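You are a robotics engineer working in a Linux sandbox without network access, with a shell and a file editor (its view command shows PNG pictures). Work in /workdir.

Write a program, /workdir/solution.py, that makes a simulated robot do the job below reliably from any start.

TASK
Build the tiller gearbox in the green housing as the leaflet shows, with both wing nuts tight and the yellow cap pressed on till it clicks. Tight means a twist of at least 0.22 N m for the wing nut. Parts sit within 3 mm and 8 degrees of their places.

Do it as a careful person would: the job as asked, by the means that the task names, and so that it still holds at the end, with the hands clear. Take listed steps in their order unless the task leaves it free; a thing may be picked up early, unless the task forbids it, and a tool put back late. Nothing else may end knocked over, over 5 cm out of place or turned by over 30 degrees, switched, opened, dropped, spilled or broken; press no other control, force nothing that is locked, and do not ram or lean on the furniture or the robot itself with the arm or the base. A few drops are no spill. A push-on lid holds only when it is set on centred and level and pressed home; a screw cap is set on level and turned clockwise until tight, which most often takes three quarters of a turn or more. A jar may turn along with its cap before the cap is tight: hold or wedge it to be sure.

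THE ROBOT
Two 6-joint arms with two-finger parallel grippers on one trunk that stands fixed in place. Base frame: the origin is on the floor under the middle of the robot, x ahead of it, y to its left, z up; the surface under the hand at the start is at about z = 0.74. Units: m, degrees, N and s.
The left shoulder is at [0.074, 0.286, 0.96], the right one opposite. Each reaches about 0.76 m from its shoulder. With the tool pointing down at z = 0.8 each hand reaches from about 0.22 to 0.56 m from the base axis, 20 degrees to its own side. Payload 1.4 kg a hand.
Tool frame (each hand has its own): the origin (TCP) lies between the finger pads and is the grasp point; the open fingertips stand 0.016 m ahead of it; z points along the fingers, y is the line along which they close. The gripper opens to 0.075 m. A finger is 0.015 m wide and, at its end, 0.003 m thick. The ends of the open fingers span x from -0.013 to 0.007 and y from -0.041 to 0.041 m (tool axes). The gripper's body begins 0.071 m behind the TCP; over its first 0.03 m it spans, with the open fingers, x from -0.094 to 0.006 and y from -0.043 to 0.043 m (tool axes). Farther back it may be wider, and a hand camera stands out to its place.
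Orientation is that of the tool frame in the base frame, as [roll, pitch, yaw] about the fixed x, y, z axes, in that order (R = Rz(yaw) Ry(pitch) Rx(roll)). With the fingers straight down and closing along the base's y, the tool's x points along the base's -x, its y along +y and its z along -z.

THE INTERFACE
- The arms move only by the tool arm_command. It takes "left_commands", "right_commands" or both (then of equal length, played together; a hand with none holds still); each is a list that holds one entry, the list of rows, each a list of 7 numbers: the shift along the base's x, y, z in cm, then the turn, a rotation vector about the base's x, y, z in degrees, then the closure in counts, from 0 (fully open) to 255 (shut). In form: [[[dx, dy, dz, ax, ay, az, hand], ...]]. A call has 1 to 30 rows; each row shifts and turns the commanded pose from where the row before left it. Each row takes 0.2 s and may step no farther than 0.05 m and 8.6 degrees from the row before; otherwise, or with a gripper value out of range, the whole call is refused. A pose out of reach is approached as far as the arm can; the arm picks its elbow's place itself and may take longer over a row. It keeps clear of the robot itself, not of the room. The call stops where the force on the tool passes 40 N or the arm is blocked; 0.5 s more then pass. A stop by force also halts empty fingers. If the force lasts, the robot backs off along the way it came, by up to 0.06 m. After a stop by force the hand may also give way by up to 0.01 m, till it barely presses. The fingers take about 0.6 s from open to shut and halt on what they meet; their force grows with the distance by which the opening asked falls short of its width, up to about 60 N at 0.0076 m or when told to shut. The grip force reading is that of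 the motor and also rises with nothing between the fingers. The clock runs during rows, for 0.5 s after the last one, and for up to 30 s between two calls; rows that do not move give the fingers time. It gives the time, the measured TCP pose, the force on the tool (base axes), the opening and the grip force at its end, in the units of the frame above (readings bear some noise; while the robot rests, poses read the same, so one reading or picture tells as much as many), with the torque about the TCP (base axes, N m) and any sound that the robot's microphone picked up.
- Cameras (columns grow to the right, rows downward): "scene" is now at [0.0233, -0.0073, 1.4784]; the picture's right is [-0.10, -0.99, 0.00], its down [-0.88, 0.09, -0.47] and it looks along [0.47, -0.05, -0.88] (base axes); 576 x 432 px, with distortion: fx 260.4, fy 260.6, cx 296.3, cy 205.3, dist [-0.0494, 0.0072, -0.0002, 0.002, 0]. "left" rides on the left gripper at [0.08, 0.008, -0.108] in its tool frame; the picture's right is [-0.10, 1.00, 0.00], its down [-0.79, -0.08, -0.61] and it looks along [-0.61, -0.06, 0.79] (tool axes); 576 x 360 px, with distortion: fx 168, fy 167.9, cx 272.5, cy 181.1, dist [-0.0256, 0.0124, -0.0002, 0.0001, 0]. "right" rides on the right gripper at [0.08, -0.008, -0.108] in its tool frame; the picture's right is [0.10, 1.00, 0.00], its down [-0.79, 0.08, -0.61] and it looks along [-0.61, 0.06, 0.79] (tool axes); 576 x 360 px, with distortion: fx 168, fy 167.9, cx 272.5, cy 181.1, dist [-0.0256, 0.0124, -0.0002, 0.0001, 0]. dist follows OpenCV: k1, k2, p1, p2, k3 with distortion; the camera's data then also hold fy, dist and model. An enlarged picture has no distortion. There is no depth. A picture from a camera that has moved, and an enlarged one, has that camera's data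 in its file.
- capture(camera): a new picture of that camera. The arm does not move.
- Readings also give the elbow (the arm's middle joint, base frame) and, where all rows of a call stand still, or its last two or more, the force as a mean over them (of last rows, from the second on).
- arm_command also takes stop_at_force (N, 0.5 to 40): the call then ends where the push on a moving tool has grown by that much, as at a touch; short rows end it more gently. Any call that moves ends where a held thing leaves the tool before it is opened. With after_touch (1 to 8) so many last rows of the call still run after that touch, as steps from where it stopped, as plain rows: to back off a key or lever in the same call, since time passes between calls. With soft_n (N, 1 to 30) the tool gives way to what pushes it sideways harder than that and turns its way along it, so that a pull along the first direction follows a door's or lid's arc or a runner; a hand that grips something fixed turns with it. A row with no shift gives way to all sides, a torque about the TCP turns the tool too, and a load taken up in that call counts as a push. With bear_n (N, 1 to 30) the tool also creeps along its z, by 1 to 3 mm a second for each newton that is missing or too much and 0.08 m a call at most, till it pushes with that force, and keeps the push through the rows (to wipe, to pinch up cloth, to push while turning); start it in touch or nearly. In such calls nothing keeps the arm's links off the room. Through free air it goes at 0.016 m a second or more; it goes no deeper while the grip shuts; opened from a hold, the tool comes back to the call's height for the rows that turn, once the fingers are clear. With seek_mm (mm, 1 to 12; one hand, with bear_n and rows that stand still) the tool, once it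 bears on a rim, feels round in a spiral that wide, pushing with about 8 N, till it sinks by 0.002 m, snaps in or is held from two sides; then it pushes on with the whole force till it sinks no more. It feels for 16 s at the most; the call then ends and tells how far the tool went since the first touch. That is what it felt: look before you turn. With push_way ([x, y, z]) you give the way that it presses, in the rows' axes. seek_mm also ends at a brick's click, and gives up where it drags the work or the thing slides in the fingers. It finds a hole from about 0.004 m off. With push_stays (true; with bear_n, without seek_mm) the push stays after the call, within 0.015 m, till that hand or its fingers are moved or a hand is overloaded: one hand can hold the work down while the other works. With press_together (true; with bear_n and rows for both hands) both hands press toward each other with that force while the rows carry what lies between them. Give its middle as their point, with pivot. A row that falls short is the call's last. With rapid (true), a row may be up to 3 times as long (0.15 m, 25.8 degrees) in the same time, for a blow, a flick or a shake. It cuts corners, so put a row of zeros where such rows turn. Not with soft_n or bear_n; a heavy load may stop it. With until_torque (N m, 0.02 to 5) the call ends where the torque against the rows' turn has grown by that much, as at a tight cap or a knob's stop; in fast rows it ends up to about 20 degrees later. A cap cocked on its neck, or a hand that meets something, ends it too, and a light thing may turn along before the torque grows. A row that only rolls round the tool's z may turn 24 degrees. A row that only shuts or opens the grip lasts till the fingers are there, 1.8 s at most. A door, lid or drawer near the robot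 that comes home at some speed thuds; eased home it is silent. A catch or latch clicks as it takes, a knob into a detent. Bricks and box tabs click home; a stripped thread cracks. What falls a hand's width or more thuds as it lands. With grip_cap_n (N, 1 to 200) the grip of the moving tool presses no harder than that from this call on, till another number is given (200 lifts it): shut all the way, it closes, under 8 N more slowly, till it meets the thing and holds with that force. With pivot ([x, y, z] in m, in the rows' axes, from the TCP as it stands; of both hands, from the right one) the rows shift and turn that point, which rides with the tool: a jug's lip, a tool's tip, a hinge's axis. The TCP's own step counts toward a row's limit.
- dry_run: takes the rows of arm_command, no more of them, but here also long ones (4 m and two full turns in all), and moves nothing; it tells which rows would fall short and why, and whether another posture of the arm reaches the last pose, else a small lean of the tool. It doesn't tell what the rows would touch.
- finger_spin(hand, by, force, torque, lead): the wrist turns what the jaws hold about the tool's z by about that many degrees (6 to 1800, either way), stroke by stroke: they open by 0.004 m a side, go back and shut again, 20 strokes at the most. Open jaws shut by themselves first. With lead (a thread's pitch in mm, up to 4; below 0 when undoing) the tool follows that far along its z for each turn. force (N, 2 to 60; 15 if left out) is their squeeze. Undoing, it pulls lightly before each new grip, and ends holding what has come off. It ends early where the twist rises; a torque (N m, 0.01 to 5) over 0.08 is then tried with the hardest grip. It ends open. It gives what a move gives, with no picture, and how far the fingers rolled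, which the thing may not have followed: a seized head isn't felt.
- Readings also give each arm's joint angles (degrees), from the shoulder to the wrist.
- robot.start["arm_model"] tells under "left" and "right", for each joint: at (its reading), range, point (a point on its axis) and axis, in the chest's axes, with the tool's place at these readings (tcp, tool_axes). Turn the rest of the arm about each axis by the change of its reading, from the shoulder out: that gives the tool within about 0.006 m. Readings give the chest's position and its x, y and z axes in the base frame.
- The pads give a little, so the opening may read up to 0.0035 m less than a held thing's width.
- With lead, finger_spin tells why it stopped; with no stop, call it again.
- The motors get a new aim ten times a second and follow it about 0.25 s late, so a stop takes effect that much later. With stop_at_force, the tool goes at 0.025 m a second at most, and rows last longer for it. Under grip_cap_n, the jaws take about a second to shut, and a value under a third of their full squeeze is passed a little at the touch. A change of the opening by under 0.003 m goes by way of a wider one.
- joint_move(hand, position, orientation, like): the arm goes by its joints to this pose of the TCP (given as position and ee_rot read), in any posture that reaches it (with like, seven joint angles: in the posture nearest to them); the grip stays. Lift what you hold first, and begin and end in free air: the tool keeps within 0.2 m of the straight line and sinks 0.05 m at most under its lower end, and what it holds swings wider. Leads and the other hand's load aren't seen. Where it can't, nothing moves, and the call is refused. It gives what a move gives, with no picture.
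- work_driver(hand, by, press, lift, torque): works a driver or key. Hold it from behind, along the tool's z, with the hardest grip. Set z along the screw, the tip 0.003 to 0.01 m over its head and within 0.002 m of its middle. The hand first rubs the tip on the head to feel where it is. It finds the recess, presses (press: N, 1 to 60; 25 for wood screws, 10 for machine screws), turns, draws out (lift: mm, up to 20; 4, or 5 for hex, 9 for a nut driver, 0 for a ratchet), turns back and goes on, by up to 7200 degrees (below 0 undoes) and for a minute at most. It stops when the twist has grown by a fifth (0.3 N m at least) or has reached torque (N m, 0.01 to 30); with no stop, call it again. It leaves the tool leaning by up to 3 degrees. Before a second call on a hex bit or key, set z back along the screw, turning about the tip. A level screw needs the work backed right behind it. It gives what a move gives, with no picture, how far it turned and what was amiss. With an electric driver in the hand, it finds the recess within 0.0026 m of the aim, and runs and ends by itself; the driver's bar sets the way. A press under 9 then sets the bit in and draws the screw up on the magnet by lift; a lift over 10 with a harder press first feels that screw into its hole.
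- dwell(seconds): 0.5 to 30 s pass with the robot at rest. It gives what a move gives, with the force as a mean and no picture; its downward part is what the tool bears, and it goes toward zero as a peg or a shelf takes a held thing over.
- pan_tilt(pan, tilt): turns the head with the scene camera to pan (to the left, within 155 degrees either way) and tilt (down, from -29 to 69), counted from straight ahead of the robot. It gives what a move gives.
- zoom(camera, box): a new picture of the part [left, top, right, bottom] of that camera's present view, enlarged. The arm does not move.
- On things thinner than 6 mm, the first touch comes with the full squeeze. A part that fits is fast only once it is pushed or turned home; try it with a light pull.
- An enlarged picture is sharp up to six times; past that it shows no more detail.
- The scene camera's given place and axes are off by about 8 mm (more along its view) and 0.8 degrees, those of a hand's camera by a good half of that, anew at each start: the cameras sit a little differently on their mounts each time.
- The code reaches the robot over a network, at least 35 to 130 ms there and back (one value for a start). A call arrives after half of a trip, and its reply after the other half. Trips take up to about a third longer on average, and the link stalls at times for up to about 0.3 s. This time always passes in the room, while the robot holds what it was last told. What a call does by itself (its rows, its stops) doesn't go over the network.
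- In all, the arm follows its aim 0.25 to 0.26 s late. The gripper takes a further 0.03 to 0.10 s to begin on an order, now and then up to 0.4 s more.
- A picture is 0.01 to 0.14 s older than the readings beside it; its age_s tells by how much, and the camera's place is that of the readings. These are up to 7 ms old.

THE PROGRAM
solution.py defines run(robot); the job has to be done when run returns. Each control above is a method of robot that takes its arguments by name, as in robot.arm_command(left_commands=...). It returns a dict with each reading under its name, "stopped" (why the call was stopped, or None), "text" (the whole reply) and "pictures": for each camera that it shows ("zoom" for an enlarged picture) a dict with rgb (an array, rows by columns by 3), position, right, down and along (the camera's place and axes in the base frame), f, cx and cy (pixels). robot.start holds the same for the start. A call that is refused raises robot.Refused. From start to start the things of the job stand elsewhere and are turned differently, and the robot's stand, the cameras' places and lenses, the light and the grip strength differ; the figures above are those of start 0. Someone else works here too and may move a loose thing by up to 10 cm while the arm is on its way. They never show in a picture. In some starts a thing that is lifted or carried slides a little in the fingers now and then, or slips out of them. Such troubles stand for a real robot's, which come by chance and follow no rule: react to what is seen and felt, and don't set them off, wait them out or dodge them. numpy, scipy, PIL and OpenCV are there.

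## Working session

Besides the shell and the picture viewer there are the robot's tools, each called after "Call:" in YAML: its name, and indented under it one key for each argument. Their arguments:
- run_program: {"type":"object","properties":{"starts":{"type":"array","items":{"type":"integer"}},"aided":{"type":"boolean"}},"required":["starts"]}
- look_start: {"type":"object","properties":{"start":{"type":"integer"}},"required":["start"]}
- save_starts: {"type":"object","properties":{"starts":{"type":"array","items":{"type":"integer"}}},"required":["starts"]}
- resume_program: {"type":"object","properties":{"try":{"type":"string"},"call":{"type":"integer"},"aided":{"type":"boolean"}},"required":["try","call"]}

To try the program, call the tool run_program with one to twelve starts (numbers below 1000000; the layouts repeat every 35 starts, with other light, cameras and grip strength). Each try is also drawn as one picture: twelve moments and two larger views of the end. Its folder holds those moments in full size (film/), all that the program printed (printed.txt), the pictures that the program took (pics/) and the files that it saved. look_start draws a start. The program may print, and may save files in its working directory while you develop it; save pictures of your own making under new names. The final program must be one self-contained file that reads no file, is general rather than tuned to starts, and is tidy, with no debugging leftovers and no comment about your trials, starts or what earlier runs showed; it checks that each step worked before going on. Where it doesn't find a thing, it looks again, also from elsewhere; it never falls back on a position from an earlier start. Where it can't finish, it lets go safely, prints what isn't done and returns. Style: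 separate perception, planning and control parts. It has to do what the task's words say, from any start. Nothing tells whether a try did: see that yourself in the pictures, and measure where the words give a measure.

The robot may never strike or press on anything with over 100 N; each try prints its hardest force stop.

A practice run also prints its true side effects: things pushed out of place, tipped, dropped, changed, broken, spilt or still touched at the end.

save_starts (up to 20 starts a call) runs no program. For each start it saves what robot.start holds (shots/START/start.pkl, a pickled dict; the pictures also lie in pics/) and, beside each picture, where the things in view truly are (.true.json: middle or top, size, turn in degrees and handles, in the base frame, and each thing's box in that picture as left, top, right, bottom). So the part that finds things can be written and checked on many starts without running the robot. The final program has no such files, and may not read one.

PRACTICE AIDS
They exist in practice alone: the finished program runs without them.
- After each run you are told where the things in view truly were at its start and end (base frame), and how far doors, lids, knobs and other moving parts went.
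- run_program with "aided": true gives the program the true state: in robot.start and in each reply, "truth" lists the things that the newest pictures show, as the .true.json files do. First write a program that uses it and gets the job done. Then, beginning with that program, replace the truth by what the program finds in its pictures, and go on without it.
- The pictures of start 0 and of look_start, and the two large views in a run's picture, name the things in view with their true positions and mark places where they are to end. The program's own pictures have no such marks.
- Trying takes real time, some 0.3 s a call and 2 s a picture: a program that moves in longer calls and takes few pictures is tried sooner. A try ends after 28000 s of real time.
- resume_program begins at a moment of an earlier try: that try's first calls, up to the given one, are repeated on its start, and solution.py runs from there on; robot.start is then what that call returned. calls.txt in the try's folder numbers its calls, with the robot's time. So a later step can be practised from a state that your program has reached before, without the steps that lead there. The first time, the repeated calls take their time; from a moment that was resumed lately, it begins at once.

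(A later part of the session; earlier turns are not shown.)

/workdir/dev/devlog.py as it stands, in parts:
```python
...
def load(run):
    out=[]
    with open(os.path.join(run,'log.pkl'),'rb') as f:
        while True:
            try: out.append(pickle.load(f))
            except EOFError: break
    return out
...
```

Call:
run_program:
  starts: [1]
  aided: true

```text
start 1: the program ran to its end; ended at 2 s after 1 calls; force stops 0; side effects: none; picture: runs/021_start1/film.png
truly, at the start (base frame, m): flanged bush middle [0.552, -0.137, 0.76], turned -148.0 degrees; flanged bush middle [0.345, 0.089, 0.751], turned -139.0 degrees; flanged bush middle [0.604, 0.125, 0.751], turned 69.0 degrees; input pinion middle [0.284, -0.159, 0.78], turned -104.0 degrees; double gear middle [0.464, -0.061, 0.772], turned -137.0 degrees; output gear middle [0.442, -0.187, 0.793], turned 119.0 degrees; dowel pin middle [0.347, -0.2, 0.761], turned 57.0 degrees; dowel pin middle [0.451, -0.387, 0.752], turned 59.0 degrees; red housing gasket middle [0.35, 0.38, 0.758], turned -90.0 degrees; gear cover middle [0.572, 0.417, 0.761], turned 99.0 degrees; wing nut middle [0.358, -0.027, 0.749], turned 12.0 degrees; wing nut middle [0.619, -0.103, 0.749], turned 95.0 degrees; yellow blanking cap middle [0.365, -0.346, 0.746], turned 68.0 degrees
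truly, at the end (base frame, m): flanged bush middle [0.552, -0.137, 0.76], turned -148.0 degrees; flanged bush middle [0.345, 0.089, 0.751], turned -139.0 degrees; flanged bush middle [0.604, 0.125, 0.751], turned 69.0 degrees; input pinion middle [0.284, -0.159, 0.78], turned -104.0 degrees; double gear middle [0.464, -0.061, 0.772], turned -137.0 degrees; output gear middle [0.442, -0.187, 0.793], turned 119.0 degrees; dowel pin middle [0.347, -0.2, 0.761], turned 57.0 degrees; dowel pin middle [0.451, -0.387, 0.752], turned 59.0 degrees; red housing gasket middle [0.35, 0.38, 0.758], turned -90.0 degrees; gear cover middle [0.572, 0.417, 0.761], turned 99.0 degrees; wing nut middle [0.358, -0.027, 0.749], turned 12.0 degrees; wing nut middle [0.619, -0.103, 0.749], turned 95.0 degrees; yellow blanking cap middle [0.365, -0.346, 0.746], turned 68.0 degrees
  self.move(self.true_pose(np.linspace(*ends, 2 + int(np.degrees(np.abs(ends[1] - ends[0])).max() / 6))[1:]))
    ~~~~~~~~~^^^^^^^^^^^^^^^^^^^^^^^^^^^^^^^^^^^^^^^^^^^^^^^^^^^^^^^^^^^^^^^^^^^^^^^^^^^^^^^^^^^^^^^^^^^^^^^^^^
  File "/workdir/src/h_arm.py", line 193, in move
    self.follow(self.rows_through(path, pace))
    ~~~~~~~~~~~^^^^^^^^^^^^^^^^^^^^^^^^^^^^^^^
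  File "/workdir/src/h_arm.py", line 187, in follow
    reply = self.send(steps, **options)
  File "/workdir/src/h_arm.py", line 170, in send
    raise Trouble("the arm fell short of a pose")
gen.Trouble: the arm fell short of a pose
```

```bash
cd /workdir; cut -c11-110 runs/021_start1/out.txt; python3 - <<'E'
import pickle,re,numpy as np
D=pickle.load(open('/workdir/runs/021_start1/dry.pkl','rb'))
print(D[0][2][:300])
print(' '.join(f"{r*1e3:.0f}{'X' if 'meet' in t else '?' if 'short by' in t else '.'}" for T,r,t in sorted(D,key=lambda d:d[1])))
E
```

```text
 Traceback (most recent call last):
orkdir/dev/harness.py", line 67, in guarded
n()
~^^
lution.py", line 11, in go
ign(a.kinematics.base[1]); a.home=pose((0.218,s*0.423,1.08),tool_rotation(s*38)); a.swing_home(); LO
                                                                                  ~~~~~~~~~~~~^^
orkdir/src/h_arm.py", line 198, in swing_home
ove(self.true_pose(np.linspace(*ends, 2 + int(np.degrees(np.abs(ends[1] - ends[0])).max() / 6))[1:])
~~~^^^^^^^^^^^^^^^^^^^^^^^^^^^^^^^^^^^^^^^^^^^^^^^^^^^^^^^^^^^^^^^^^^^^^^^^^^^^^^^^^^^^^^^^^^^^^^^^^
orkdir/src/h_arm.py", line 193, in move
ollow(self.rows_through(path, pace))
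~~~~~^^^^^^^^^^^^^^^^^^^^^^^^^^^^^^^
orkdir/src/h_arm.py", line 187, in follow
= self.send(steps, **options)
orkdir/src/h_arm.py", line 170, in send
Trouble("the arm fell short of a pose")
e: the arm fell short of a pose
Traceback (most recent call last):
  File "<stdin>", line 2, in <module>
FileNotFoundError: [Errno 2] No such file or directory: '/workdir/runs/021_start1/dry.pkl'
```

```bash
cd /workdir; ls; ls src dev; wc -l src/*
```

```text
dev
pics
runs
shots
solution.py
src
start0
tools
view
dev:
__pycache__
backlash.py
brief.py
devlog.py
ed.py
fit_housing.py
fit_parts.py
fit_parts2.py
harness.py
modelfit.py
old_b_solids.py
rimfit.py
simple.py
stiff.py
stub_full.py
stub_main.py
stub_multi.py
survey_data.py
t1.py
t2.py
t3.py
t4.py
t5.py
t6.py
t7.py
times.py
truthbench.py
vis.py

src:
a_geometry.py
b_solids.py
c_parts.py
c_robot.py
c_seats.py
d_vision.py
e_scene.py
f_kinematics.py
g_planner.py
h_arm.py
i_handling.py
j_job.py
   141 src/a_geometry.py
   173 src/b_solids.py
   130 src/c_parts.py
    61 src/c_robot.py
    59 src/c_seats.py
   228 src/d_vision.py
   285 src/e_scene.py
    85 src/f_kinematics.py
   229 src/g_planner.py
   230 src/h_arm.py
   375 src/i_handling.py
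   106 src/j_job.py
  2102 total
```

```bash
cd /workdir; cat src/a_geometry.py src/b_solids.py src/c_*.py
```

```text
"""Assemble the tiller gearbox with a two-armed robot.

The program has five parts: geometry, the shapes of the things, perception, planning and control.
Lengths are in metres and poses are 4 x 4 matrices, unless a name says otherwise.
"""
import functools
import itertools

import cv2
import numpy as np
from scipy import ndimage
from scipy.spatial import ConvexHull
from scipy.spatial.transform import Rotation


class Trouble(Exception):
    """A step did not go as planned; the message says how."""


class Lost(Trouble):
    """A part is not where it was thought to be."""


# ======================================================================================
# Geometry
# ======================================================================================

MM = 0.001
TABLE_Z = 0.74
UP = np.array([0.0, 0.0, 1.0])


def unit(v):
    return np.asarray(v, float) / max(np.linalg.norm(v), 1e-12)


def pose(position=(0, 0, 0), rotation=None):
    T = np.eye(4)
    T[:3, 3] = position
    if rotation is not None:
        T[:3, :3] = rotation
    return T


def rot(vector):
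    """Rotation matrix of a rotation vector in radians."""
    return cv2.Rodrigues(np.asarray(vector, float))[0]


def turn(axis, degrees):
    return rot(unit(axis) * np.radians(degrees))


def rotvec(R):
    return Rotation.from_matrix(R).as_rotvec()


def inv(T):
    return pose(-T[:3, :3].T @ T[:3, 3], T[:3, :3].T)


def apply(T, points):
    return np.asarray(points, float) @ T[:3, :3].T + T[:3, 3]


def shifted(T, shift):
    return pose(T[:3, 3] + shift, T[:3, :3])


def turned_about(T, point, R):
    """The pose T after the rotation R about a point."""
    return pose(point + R @ (T[:3, 3] - point), R @ T[:3, :3])


def swing(a, b):
    """The smallest rotation that takes direction a to direction b."""
    a, b = unit(a), unit(b)
    axis = np.cross(a, b)
    if np.linalg.norm(axis) < 1e-9:
        axis = np.cross(a, [1.0, 0, 0] if abs(a[0]) < 0.9 else [0, 1.0, 0])
    return rot(unit(axis) * np.arccos(np.clip(a @ b, -1, 1)))


def angle_between(a, b):
    return np.degrees(np.arccos(np.clip(unit(a) @ unit(b), -1, 1)))


def heading(v):
    return np.degrees(np.arctan2(v[1], v[0]))


def wrap(degrees, period=360.0):
    return (degrees + period / 2) % period - period / 2


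def difference(A, B):
    """The shift and the rotation vector that take pose B to pose A."""
    return np.r_[A[:3, 3] - B[:3, 3], rotvec(A[:3, :3] @ B[:3, :3].T)]


def stepped(T, step):
    return pose(T[:3, 3] + step[:3], rot(step[3:]) @ T[:3, :3])


def gap(A, B):
    """Distance and angle (degrees) between two poses."""
    step = difference(A, B)
    return np.linalg.norm(step[:3]), np.degrees(np.linalg.norm(step[3:]))


def blend(A, B, share):
    return stepped(A, share * difference(B, A))


def spun(degrees):
    return pose(rotation=turn(UP, degrees))


def spin_between(T, reference):
    """The turn about its own z that brings a pose nearest to another."""
    R = T[:3, :3].T @ reference[:3, :3]
    return np.degrees(np.arctan2(R[1, 0] - R[0, 1], R[0, 0] + R[1, 1]))


def backed(tools, distance):
    """Tool poses drawn back along the fingers."""
    return tools @ pose((0, 0, -distance))


def raised(poses, height):
    return pose(UP * height) @ poses


def spread(poses, points):
    """The same points at each of several poses."""
    return points @ np.swapaxes(poses[..., :3, :3], -1, -2) + poses[..., None, :3, 3]


def tool_rotation(yaw, pitch=0.0, side=0.0):
    """Fingers down with the camera behind the heading yaw; pitch swings the fingertips away from the camera."""
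    return turn(UP, yaw) @ turn([0, 1, 0], -pitch) @ turn([1, 0, 0], side) @ np.diag([-1.0, 1.0, -1.0])


# ======================================================================================
# Shapes of the things
# ======================================================================================

class Solid:
    """An upright prism: all points from `bore` to `r` away from a centred rectangle. Given in mm.

    `edges` names the edges that show in pictures: t and b the outer rims at top and bottom, i and j the
    inner ones, s the outline of the side; T and B are rims that show only as part of the outline.
    """

    def __init__(self, r, z0, z1, at=(0, 0), half=(0, 0), bore=0.0, edges="tbis"):
        self.r, self.z0, self.z1, self.bore = r * MM, z0 * MM, z1 * MM, bore * MM
        self.at, self.half = np.array(at) * MM, np.array(half) * MM
        self.edges = edges if bore else edges.replace("i", "")

    def radial(self, xy):
        x, y = np.abs(xy[..., 0] - self.at[0]) - self.half[0], np.abs(xy[..., 1] - self.at[1]) - self.half[1]
        return np.hypot(np.maximum(x, 0), np.maximum(y, 0)) + np.minimum(np.maximum(x, y), 0)

    def distance(self, points):
        """Distance of points from the solid; not above zero inside."""
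        radial = self.radial(points[..., :2])
        across = np.maximum(radial - self.r, self.bore - radial) if self.bore else radial - self.r
        along = np.maximum(points[..., 2] - self.z1, self.z0 - points[..., 2])
        return np.where((across > 0) & (along > 0), np.hypot(across, along), np.maximum(across, along))

    def hides(self, points, eye, skin=0.15 * MM):
        """Whether the solid lies between the eye and each point."""
        ray = eye - points
        rise = np.where(np.abs(ray[:, 2]) < 1e-9, 1e-9, ray[:, 2])
        a, b = (self.z0 + skin - points[:, 2]) / rise, (self.z1 - skin - points[:, 2]) / rise
        first, last = np.maximum(np.minimum(a, b), 0), np.minimum(np.maximum(a, b), 1)
        flat = ray[:, :2]
        nearest = ((self.at - points[:, :2]) * flat).sum(1) / np.maximum((flat * flat).sum(1), 1e-12)
        steps = np.linspace(0, 1, 8 if self.half.any() else 2)
        t = np.c_[first[:, None] + (last - first)[:, None] * steps, np.clip(nearest, first, last)]
        radial = self.radial(points[:, None, :2] + t[..., None] * flat[:, None])
        through = radial.min(1) < self.r - skin
        if self.bore:
            through &= radial.max(1) > self.bore + skin
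        return (first < last) & through

    def rim(self, radius, z, step):
        """Points and tangents all round at one radius and height."""
        hx, hy = self.half
        n_arc = 0 if radius < 0.6 * MM else max(3, int(radius * np.pi / 2 / step))
        n_x, n_y = int(2 * hx / step), int(2 * hy / step)
        points, tangents = [], []
        for k, (sx, sy) in enumerate(((1, 1), (-1, 1), (-1, -1), (1, -1))):
            a = (k + (np.arange(n_arc) + 0.5) / max(n_arc, 1)) * np.pi / 2
            points.append(np.c_[sx * hx + radius * np.cos(a), sy * hy + radius * np.sin(a)])
            tangents.append(np.c_[-np.sin(a), np.cos(a)])
            n = n_x if k % 2 == 0 else n_y
            s = (np.arange(n) + 0.5) / max(n, 1) * 2 - 1
            if k % 2 == 0:
                points.append(np.c_[s * hx, np.full(n, sy * (hy + radius))])
            else:
                points.append(np.c_[np.full(n, sx * (hx + radius)), s * hy])
            tangents.append(np.tile([-sy, 0] if k % 2 == 0 else [0, sx], (n, 1)))
        points, tangents = np.vstack(points) + self.at, np.vstack(tangents)
        return np.c_[points, np.full(len(points), z)], np.c_[tangents, np.zeros(len(points))]

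    def outline(self, eye, step):
        """Points on the two lines where the side of a round solid turns away from the eye."""
        to_eye = eye[:2] - self.at
        distance = np.linalg.norm(to_eye)
        if distance < 1.2 * self.r or self.half.any():
            return np.zeros((0, 3))
        a = np.arctan2(to_eye[1], to_eye[0]) + np.array([1, -1]) * np.arccos(self.r / distance)
        n = max(1, int((self.z1 - self.z0) / step))
        z = self.z0 + (np.arange(n) + 0.5) / n * (self.z1 - self.z0)
        xy = self.at + self.r * np.c_[np.cos(a), np.sin(a)]
        return np.c_[np.repeat(xy, n, 0), np.tile(z, 2)]


def plate_edges(outline, frame, thickness, across=()):
    """Edges of a flat plate in mm, each as start, end and the normals of the two faces that meet there.

    The outline runs anticlockwise in the frame's xy plane; `across` lists corners whose cross edge shows.
    """
    corners = np.c_[outline, np.zeros(len(outline))]
    sides = np.diff(corners, axis=0)
    normals = np.cross(sides, UP) / np.linalg.norm(sides, axis=1, keepdims=True)
    edges = []
    for a, b, normal in zip(corners, corners[1:], normals):
        edges += [(a, b, normal, -UP), (a + UP * thickness, b + UP * thickness, normal, UP)]
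    edges += [(corners[k], corners[k] + UP * thickness, normals[k - 1], normals[k]) for k in across]
    return [(apply(frame, a), apply(frame, b), frame[:3, :3] @ m, frame[:3, :3] @ n) for a, b, m, n in edges]


class Shape:
    """A rigid thing made of solids, with the edges that a camera sees of it."""

    def __init__(self, solids, step=1.5, lines=()):
        self.solids, self.step = solids, step * MM
        rows = [np.zeros((0, 13))]
        for s in solids:
            for key in s.edges.replace("s", ""):
                at_top = key in "tTi"
                p, t = s.rim(s.bore if key in "ij" else s.r, s.z1 if at_top else s.z0, self.step)
                face = np.tile(UP if at_top else -UP, (len(p), 1))
                free = np.ones(len(p), bool)
                for other in solids:
                    if other is not s:
                        free &= other.distance(p - face * 0.3 * MM) > -0.1 * MM
                side = np.cross(t, UP) * (-1 if key in "ij" else 1)
                rows.append(np.c_[p, t, side, face, np.full(len(p), key.isupper())][free])
        for a, b, first, second in lines:
            n = max(1, int(np.linalg.norm(b - a) / step))
            p = (a + (np.arange(n)[:, None] + 0.5) / n * (b - a)) * MM
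            rows.append(np.c_[p, np.tile(np.r_[unit(b - a), first, second, 0], (n, 1))])
        rows = np.vstack(rows)
        self.points, self.tangents, self.faces = rows[:, :3], rows[:, 3:6], rows[:, 6:12].reshape(-1, 2, 3)
        self.outline_only = rows[:, 12] > 0
        self.bottom, self.top = min(s.z0 for s in solids), max(s.z1 for s in solids)
        self.middle = np.array([0, 0, (self.bottom + self.top) / 2])
        self.extent = np.max([np.abs(s.at) + s.half + s.r for s in solids], axis=0)
        self.radius = max(np.linalg.norm(np.abs(s.at) + s.half) + s.r for s in solids)
        self.reach = np.hypot(self.radius, (self.top - self.bottom) / 2)
        self.balls = np.array([(*s.at, (s.z0 + s.z1) / 2, np.hypot(np.linalg.norm(s.half) + s.r, (s.z1 - s.z0) / 2))
                               for s in solids])

    def distance(self, points):
        return np.min([s.distance(points) for s in self.solids], axis=0)

    def hides(self, points, eye, skin=0.15 * MM):
        hidden = np.zeros(len(points), bool)
        if len(points):
            middle = points.mean(0)
            spread, sight = np.linalg.norm(points - middle, axis=1).max(), eye - middle
            offsets = self.balls[:, :3] - middle
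            aside = np.linalg.norm(offsets - np.clip(offsets @ sight / (sight @ sight), 0, 1)[:, None] * sight, axis=1)
            for k in np.flatnonzero(aside < spread + self.balls[:, 3]):
                hidden[~hidden] = self.solids[k].hides(points[~hidden], eye, skin)
        return hidden

    def edges(self, eye):
        """Points and tangents of the edges seen from an eye, all in the shape's own frame."""
        facing = (np.einsum("nij,nj->ni", self.faces, eye - self.points) > 0).sum(1)
        shown = (facing == 1) | ((facing == 2) & ~self.outline_only)
        sides = np.vstack([np.zeros((0, 3))] + [s.outline(eye, self.step) for s in self.solids if "s" in s.edges])
        points = np.vstack([self.points[shown], sides])
        tangents = np.vstack([self.tangents[shown], np.tile(UP, (len(sides), 1))])
        seen = ~self.hides(points, eye)
        return points[seen], tangents[seen]

    def skin(self, step=4 * MM):
        """Points spread over the outer surface."""
        return np.vstack([s.rim(s.r, z, step)[0] for s in self.solids
                          for z in np.linspace(s.z0, s.z1, 2 + int((s.z1 - s.z0) / step))])


class Group:
    """Posed shapes that stay together. Only those in `drawn` give edges; all of them hide what is behind them."""

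    def __init__(self, drawn, others=()):
        self.drawn, self.members = drawn, [*drawn, *others]
        self.middle, self.reach = drawn[0][0].middle, drawn[0][0].reach

    def edges(self, eye):
        found = []
        for shape, T in self.drawn:
            points, tangents = shape.edges(apply(inv(T), eye))
            points, tangents = apply(T, points), tangents @ T[:3, :3].T
            for other, place in self.members:
                if place is not T:
                    seen = ~other.hides(apply(inv(place), points), apply(inv(place), eye))
                    points, tangents = points[seen], tangents[seen]
            found.append((points, tangents))
        return tuple(map(np.vstack, zip(*found)))


# The housing's frame lies on the table under its middle, with x from the input shaft to the output shaft.
PLATE_Z, BOSS_Z, RIM_Z, STUD_Z = 7.9, 27.9, 44.2, 77.9
SHAFT_X = (-50.05, -8.05, 37.95)
STUD_X, DOWEL_Y = 96.0, 55.0
RIM_HALF, RIM_R, RIM_BORE = (47.8, 9.8), 39.1, 30.2
GASKET_THICKNESS = 1.5
BOARD_Z = 9.0


def lugs(z0, z1, stud_bore, dowel_bore, edges):
    solids = []
    for s in (1, -1):
        solids += [Solid(9.8, z0, z1, (s * STUD_X, 0), bore=stud_bore, edges=edges),
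                   Solid(9.8, z0, z1, (0, s * DOWEL_Y), bore=dowel_bore, edges=edges),
                   Solid(0.2, z0, z1, (s * 88, 0), (3, 9.6), edges=""),
                   Solid(0.2, z0, z1, (0, s * 47.5), (9.6, 1.8), edges="")]
    return solids


def housing_shape():
    solids = [Solid(RIM_R, 34.4, RIM_Z, half=RIM_HALF, bore=RIM_BORE, edges="tbij"),
              Solid(RIM_R - 3, PLATE_Z, 34.4, half=RIM_HALF, bore=RIM_BORE, edges=""),
              Solid(0.5, 0, PLATE_Z, half=(121.2, 69.0), edges="t")]
    solids += [Solid(13.45, 13, BOSS_Z, (x, 0), bore=9.45, edges="ti") for x in SHAFT_X]
    for s in (1, -1):
        solids += [Solid(3.95, RIM_Z, STUD_Z - 1.5, (s * STUD_X, 0), edges="s"),
                   Solid(2.9, RIM_Z, STUD_Z, (s * STUD_X, 0), edges="t"),
                   Solid(8.9, PLATE_Z, 34.4, (s * STUD_X, 0), edges=""),
                   Solid(8.9, PLATE_Z, 34.4, (0, s * DOWEL_Y), edges="")]
        solids += [Solid(5.4, PLATE_Z, 12, (s * 111, y), edges="t") for y in (59, -59)]
    return Shape(solids + lugs(34.4, RIM_Z, 0, 5.25, "tbi"), 2.5)


def gasket_shape():
    band = Solid(RIM_R, 0, GASKET_THICKNESS, half=RIM_HALF, bore=RIM_BORE, edges="ti")
    return Shape([band] + lugs(0, GASKET_THICKNESS, 4.5, 5.4, "ti"), 2.0)


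def cover_shape():
    solids = [Solid(RIM_R, 0, 5.4, half=RIM_HALF, edges="tb"),
              Solid(34.4, 5.4, 23.1, half=(47.4, 9.35), edges="t"),
              Solid(13.8, 23.1, 43, (SHAFT_X[1], 0), bore=6.55)]
    solids += [Solid(11.4, 23.1, 28.2, (x, 0), bore=6.45, edges="tbi") for x in SHAFT_X[::2]]
    for s in (1, -1):
        solids += [Solid(9.35, 0, 23.2, (s * STUD_X, 0), bore=4.5),
                   Solid(9.8, 0, 5.4, (0, s * DOWEL_Y), bore=5.4, edges="tbi")]
    return Shape(solids, 2.0)


def teeth(count, z0, z1):
    """The edges of a gear's teeth; the first tooth points along x."""
    root, tip = count - 2.8, count + 1.6
    outline = [(turn(UP, 360 * k / count) @ [x, y, 0])[:2] for k in range(count)
               for x, y in ((root, -1.8), (tip, -0.45), (tip, 0.45), (root, 1.8))]
    return plate_edges(outline + outline[:1], pose((0, 0, z0)), z1 - z0, range(1, 4 * count, 4))


def gear_shape(height, wheels, hub=(), toothed=0):
    """A shaft with wheels given as teeth, bottom and top. The teeth of one wheel are drawn, or all wheels plain."""
    solids = [Solid(5.95, 3.5, height - 3.5, edges="sT"), Solid(3.9, 0, height, edges="tb"),
              Solid(5.95, wheels[-1][2], wheels[-1][2] + 1, edges="b")]
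    solids += [Solid(count + 0.6, z0, z1, edges="tbs" if toothed is None else "") for count, z0, z1 in wheels]
    return Shape(solids + list(hub), 1.5, () if toothed is None else teeth(*wheels[toothed]))


def nut_shape():
    wing = [(8, 3.2), (12.1, 4.3), (18.6, 12.7), (17.5, 19), (12, 19), (6.8, 10.9)]
    lines = []
    for angle in (0, 180):
        lines += plate_edges(wing, pose(rotation=turn(UP, angle)) @ pose((0, 1.75, 0), turn([1, 0, 0], 90)), 3.5, (3, 4))
    wings = [Solid(0.1, z0, z1, (s * x, 0), (half, 1.6), edges="") for s in (1, -1)
             for x, half, z0, z1 in ((10, 2.5, 5, 13), (14.8, 2.6, 11.5, 18.9))]
    return Shape([Solid(8, 0, 10.9, bore=4.3)] + wings, 0.8, lines)


def screwed_plate(x, y):
    screws = [Solid(3.7, BOARD_Z, BOARD_Z + 1, (a * (x - 7), b * (y - 7)), edges="t") for a in (1, -1) for b in (1, -1)]
    return [Solid(0.5, 0, BOARD_Z, half=(x - 0.5, y - 0.5), edges="t")] + screws


def board_shape():
    sleeves = [Solid(13, BOARD_Z, 29, (x, 90.5), bore=6.7) for x in (-95, -15, 85)]
    sleeves += [Solid(12, BOARD_Z, 17, (x, -4.8), bore=5.7) for x in (10, 70)]
    return Shape(screwed_plate(124.7, 134.8) + sleeves, 2.5)


def rack_shape():
    rails = [Solid(0.2, BOARD_Z, 17, (x, 0), (4.3, 59.5), edges="t") for x in (-45, 45)]
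    return Shape(screwed_plate(75, 64.8) + rails, 2.5)


HOUSING, BOARD, RACK = housing_shape(), board_shape(), rack_shape()
LEAFLET = Shape([Solid(0.5, -4, 0, half=(209.5, 148), edges="t")], 5)
ROBOT = Shape([Solid(1, 105, 130, half=(155, 445))] + [Solid(60, 130, 270, (60, y)) for y in (300, -300)], 50)


class Kind:
    """A kind of part. Its frame has z along its axis and its origin at the end that is down in the gearbox.

    period: the turn about the axis after which it looks the same, 0 if it is round. tilts: how its axis
    can lean when it rests other than upright. plain: a shape without teeth, to search coarse pictures with.
    sure: the score from which a find is taken for real.
    """

    def __init__(self, name, count, shape, period=0, tilts=(), plain=None, sure=0.6, yellow=False):
        self.name, self.count, self.shape, self.yellow = name, count, shape, yellow
        self.period, self.tilts, self.plain, self.sure = period, tilts, plain or shape, sure
        self.skin = shape.skin(3 * MM)


def gear_kind(name, tilts, *measures):
    return Kind(name, 1, gear_shape(*measures), 360 / measures[1][0][0], tilts, gear_shape(*measures, toothed=None), 0.5)


DOUBLE_WHEELS = [(30, 20, 30), (14, 30, 44)]
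BUSH = Kind("bush", 3, Shape([Solid(12.48, 21, 21.5, bore=7.5, edges="ti"), Solid(12.9, 20.3, 21, bore=7, edges="t"),
                              Solid(12.88, 13.9, 20.3, bore=6.32, edges="bis"), Solid(8.9, 1.2, 13.9, bore=6.32, edges="bs"),
                              Solid(8.0, 0.1, 1.2, bore=6.4, edges="j")], 1.0), tilts=(180, 76, 25), yellow=True)
PINION = gear_kind("input pinion", (66, 99, 80), 81, [(12, 20, 30.2)])
DOUBLE = gear_kind("double gear", (53, 36, 127, 20, 70), 65, DOUBLE_WHEELS)
OUTPUT = gear_kind("output gear", (60, 45, 122, 25, 75), 89, [(32, 34, 44)], [Solid(10, 20, 34, edges="bs")])
DOUBLE_TOP = gear_shape(65, DOUBLE_WHEELS, toothed=1)
DOWEL = Kind("dowel", 2, Shape([Solid(4.97, 2, 22, edges="sTB"), Solid(3.58, 0.1, 23.9, edges="tb")], 0.7), tilts=(90, 60))
GASKET = Kind("gasket", 1, gasket_shape(), 180)
COVER = Kind("cover", 1, cover_shape(), 360)
NUT = Kind("wing nut", 2, nut_shape(), 180, tilts=(180, 110, 30), sure=0.48)
CAP = Kind("cap", 1, Shape([Solid(16.9, 0.3, 10.5, edges="tbs"), Solid(16.2, 10.5, 11.2, edges="t")], 1.0), tilts=(22, 180), yellow=True)
SMALL_KINDS = (CAP, BUSH, OUTPUT, DOUBLE, PINION, NUT, DOWEL)


# The gripper in the tool's frame, in mm. Sections are given as z, the least x, and the finger's thickness.
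TIP_Z, FRONT_X, FULL_OPENING = 16.0, 6.5, 75.2
FINGER = np.array([(TIP_Z, -5.0, 3.0), (-9, -28.5, 7.3), (-38, -58, 20.0), (-50, -94, 24.0), (-62, -94, 24.0)])
FINGER_OUTLINE = np.array([[(6.3, 3.62, 11.5), (6.3, 6.98, -8)], [(6.3, 8.24, -13), (6.3, 13.17, -25)],
                           [(3, 0.1, 16), (-4, 0.1, 16)], [(-8, 0.1, 12.58), (-18, 0.1, 1.58)],
                           [(6.45, 0.6, 15.5), (6.72, 2.6, 15.5)]])
HAND_BOXES = (((-94, -43, -95), (6.5, 43, -62)), ((-75, -31, -200), (-13, 31, -95)),
              ((68, -24, -137), (106, 24, -99)), ((-13, -14, -128), (68, 14, -116)))


class Gripper:
    """The fingers at one opening, with the hand behind them."""

    middle, reach = np.zeros(3), 0.13

    def __init__(self, opening):
        self.inner = opening / MM / 2
        self.corners = [np.vstack([self.section(z, side) for z in ends]) * MM
                        for side in (1, -1) for ends in zip(FINGER[:, 0], FINGER[1:, 0])]
        self.corners.append(np.array(list(itertools.product(*zip(*HAND_BOXES[0])))) * MM)
        self.pieces = [ConvexHull(corners).equations for corners in self.corners]

    def section(self, z, side):
        """The four corners of a finger at one depth: front inner, front outer, back outer, back inner."""
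        back, thickness = (np.interp(-z, -FINGER[:, 0], FINGER[:, k]) for k in (1, 2))
        inner, outer = side * self.inner, side * (self.inner + thickness)
        return np.array([(FRONT_X, inner, z), (FRONT_X, outer, z), (back, outer, z), (back, inner, z)])

    def hides(self, points, eye, skin=-0.5 * MM):
        hidden = np.zeros(len(points), bool)
        for planes in self.pieces:
            start, slope = points @ planes[:, :3].T + planes[:, 3] + skin, (eye - points) @ planes[:, :3].T
            t = -start / np.where(np.abs(slope) < 1e-12, 1e-12, slope)
            hidden |= np.where(slope < 0, t, 0).max(1).clip(0) < np.where(slope >= 0, t, 1).min(1)
        return hidden

    def edges(self, eye):
        """The outline of the open fingers' ends as the hand camera sees it."""
        lines = [(line + [0, self.inner, 0]) * [1, side, 1] for side in (1, -1) for line in FINGER_OUTLINE]
        points = [np.linspace(a, b, 2 + int(np.linalg.norm(b - a) / 0.5)) for a, b in lines]
        return np.vstack(points) * MM, np.vstack([np.tile(unit(p[-1] - p[0]), (len(p), 1)) for p in points])

    def probes(self):
        """Points all over the surface, and the room that each one needs for the gaps between them."""
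        rings = []
        for side in (1, -1):
            for z in (TIP_Z, 13, 10, 6, 2, -3, -8, -14, -21, -29, -38, -50, -62):
                rings.append(ring(self.section(z, side), 3.5 + (TIP_Z - z) * 0.12))
        for low, high in HAND_BOXES:
            for z in np.linspace(low[2], high[2], 2 + (high[2] - low[2]) // 30):
                rings.append(ring([(low[0], low[1], z), (high[0], low[1], z), (high[0], high[1], z), (low[0], high[1], z)], 16))
        points = np.vstack(rings)
        return points * MM, np.clip((TIP_Z - points[:, 2]) * 0.07, 0, 7) * MM


def ring(corners, step):
    corners = np.asarray(corners, float)
    return np.vstack([np.linspace(a, b, 1 + int(np.linalg.norm(b - a) / step), endpoint=False)
                      for a, b in zip(corners, np.roll(corners, -1, 0))])


class Hold:
    """A place where the fingers can take a part, in mm. They close square to the z of `axes` in the part's frame.

    at: the point between the pads. depth and across: how far behind the fingertips, and how far toward the
    camera, that point lies. spins: the headings that the hand may have about that z; any, if empty.
    """

    def __init__(self, at, width, depth, across=-0.5, spins=(), cost=0.0, pitches=(-180, 180), axes=np.eye(3)):
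        self.at, self.width, self.spins, self.cost = np.array(at) * MM, width * MM, tuple(spins), cost
        self.pad, self.pitches, self.axes = np.array([across, 0, TIP_Z - depth]) * MM, pitches, axes

    def grips(self, spins, pitches):
        """The tool's pose in the part's frame for each spin and pitch."""
        about = np.array([pose(self.at, self.axes @ turn(UP, spin)) for spin in spins])
        return about[:, None] @ np.array([pose(rotation=tool_rotation(0, pitch)) for pitch in pitches]) @ pose(-self.pad)


def tip_holds(z, width, cost=0.0, **limits):
    """Holds at the very ends of the fingers: in the middle, and at either corner for a pitched hand."""
    return [Hold((0, 0, z), width, depth, across, cost=cost + extra, **limits)
            for depth, across, extra in ((3.5, 0, 0), (3, 3.5, 0.4), (2.5, -3.5, 0.4))]


ALONG_WINGS = np.array([0, 180, 15, 195, -15, 165])
HOLDS = {
    BUSH: tip_holds(18, 25.6) + tip_holds(6, 17.7, 1.0),
    PINION: [Hold((0, 0, 66), 11.9, 10, -3)],
    DOUBLE: [Hold((0, 0, 55), 11.9, 7, -2)] + tip_holds(55, 11.9, 0.6)[1:],
    OUTPUT: [Hold((0, 0, 73), 11.9, 10, -3)],
    DOWEL: tip_holds(18, 10) + tip_holds(12, 23.8, 1.0, spins=(0, 180), axes=turn([1, 0, 0], 90))[:1],
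    GASKET: [Hold((x, y, 0.7), 8.9, 3.5, spins=(0, 180)) for x in (-28, -21, 21, 28) for y in (44.45, -44.45)],
    COVER: [Hold((SHAFT_X[1], 0, 35), 27.6, 7, -2)],
    NUT: tip_holds(6.5, 16, spins=ALONG_WINGS) + [Hold((0, 0, 12.7), 37.2, depth, across, ALONG_WINGS + 90, 1.5, (-25, 50))
                                                  for depth, across in ((8, -2.5), (5.5, 0))],
    CAP: tip_holds(6.5, 34),
}


class Seat:
    """Where a part belongs, in the housing's frame in mm.

    entry: the height of the part's origin at which it first meets the gearbox. drop: how far above its seat it
    may be let go. spins: the turns about its axis that it may have there; any, if None.
    """

    def __init__(self, name, kind, at, entry, drop, spins=None):
        self.name, self.kind, self.spins = name, kind, spins
        self.T, self.travel, self.drop = pose(np.array(at) * MM), (entry - at[2]) * MM, drop * MM


COVER_Z = RIM_Z + GASKET_THICKNESS - 0.3
SEATS = [Seat(name + " bush", BUSH, (x, 0, 15.3), 28.5, 4) for name, x in zip(("input", "middle", "output"), SHAFT_X)]
SEATS += [Seat(kind.name, kind, (x, 0, 17.3), 37, 2.5) for kind, x in zip((PINION, DOUBLE, OUTPUT), SHAFT_X)]
SEATS += [Seat(name + " dowel", DOWEL, (0, y, 34.5), RIM_Z, 3.5) for name, y in (("far", DOWEL_Y), ("near", -DOWEL_Y))]
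SEATS += [Seat("gasket", GASKET, (0, 0, RIM_Z), STUD_Z, 6, (0, 180)), Seat("cover", COVER, (0, 0, COVER_Z), 88, 2.5, (0,))]
SEATS += [Seat(name + " wing nut", NUT, (x, 0, COVER_Z + 23), STUD_Z, 0) for name, x in (("left", -STUD_X), ("right", STUD_X))]
SEATS += [Seat("cap", CAP, (SHAFT_X[1], 0, COVER_Z + 34), COVER_Z + 43, 4.5)]
```

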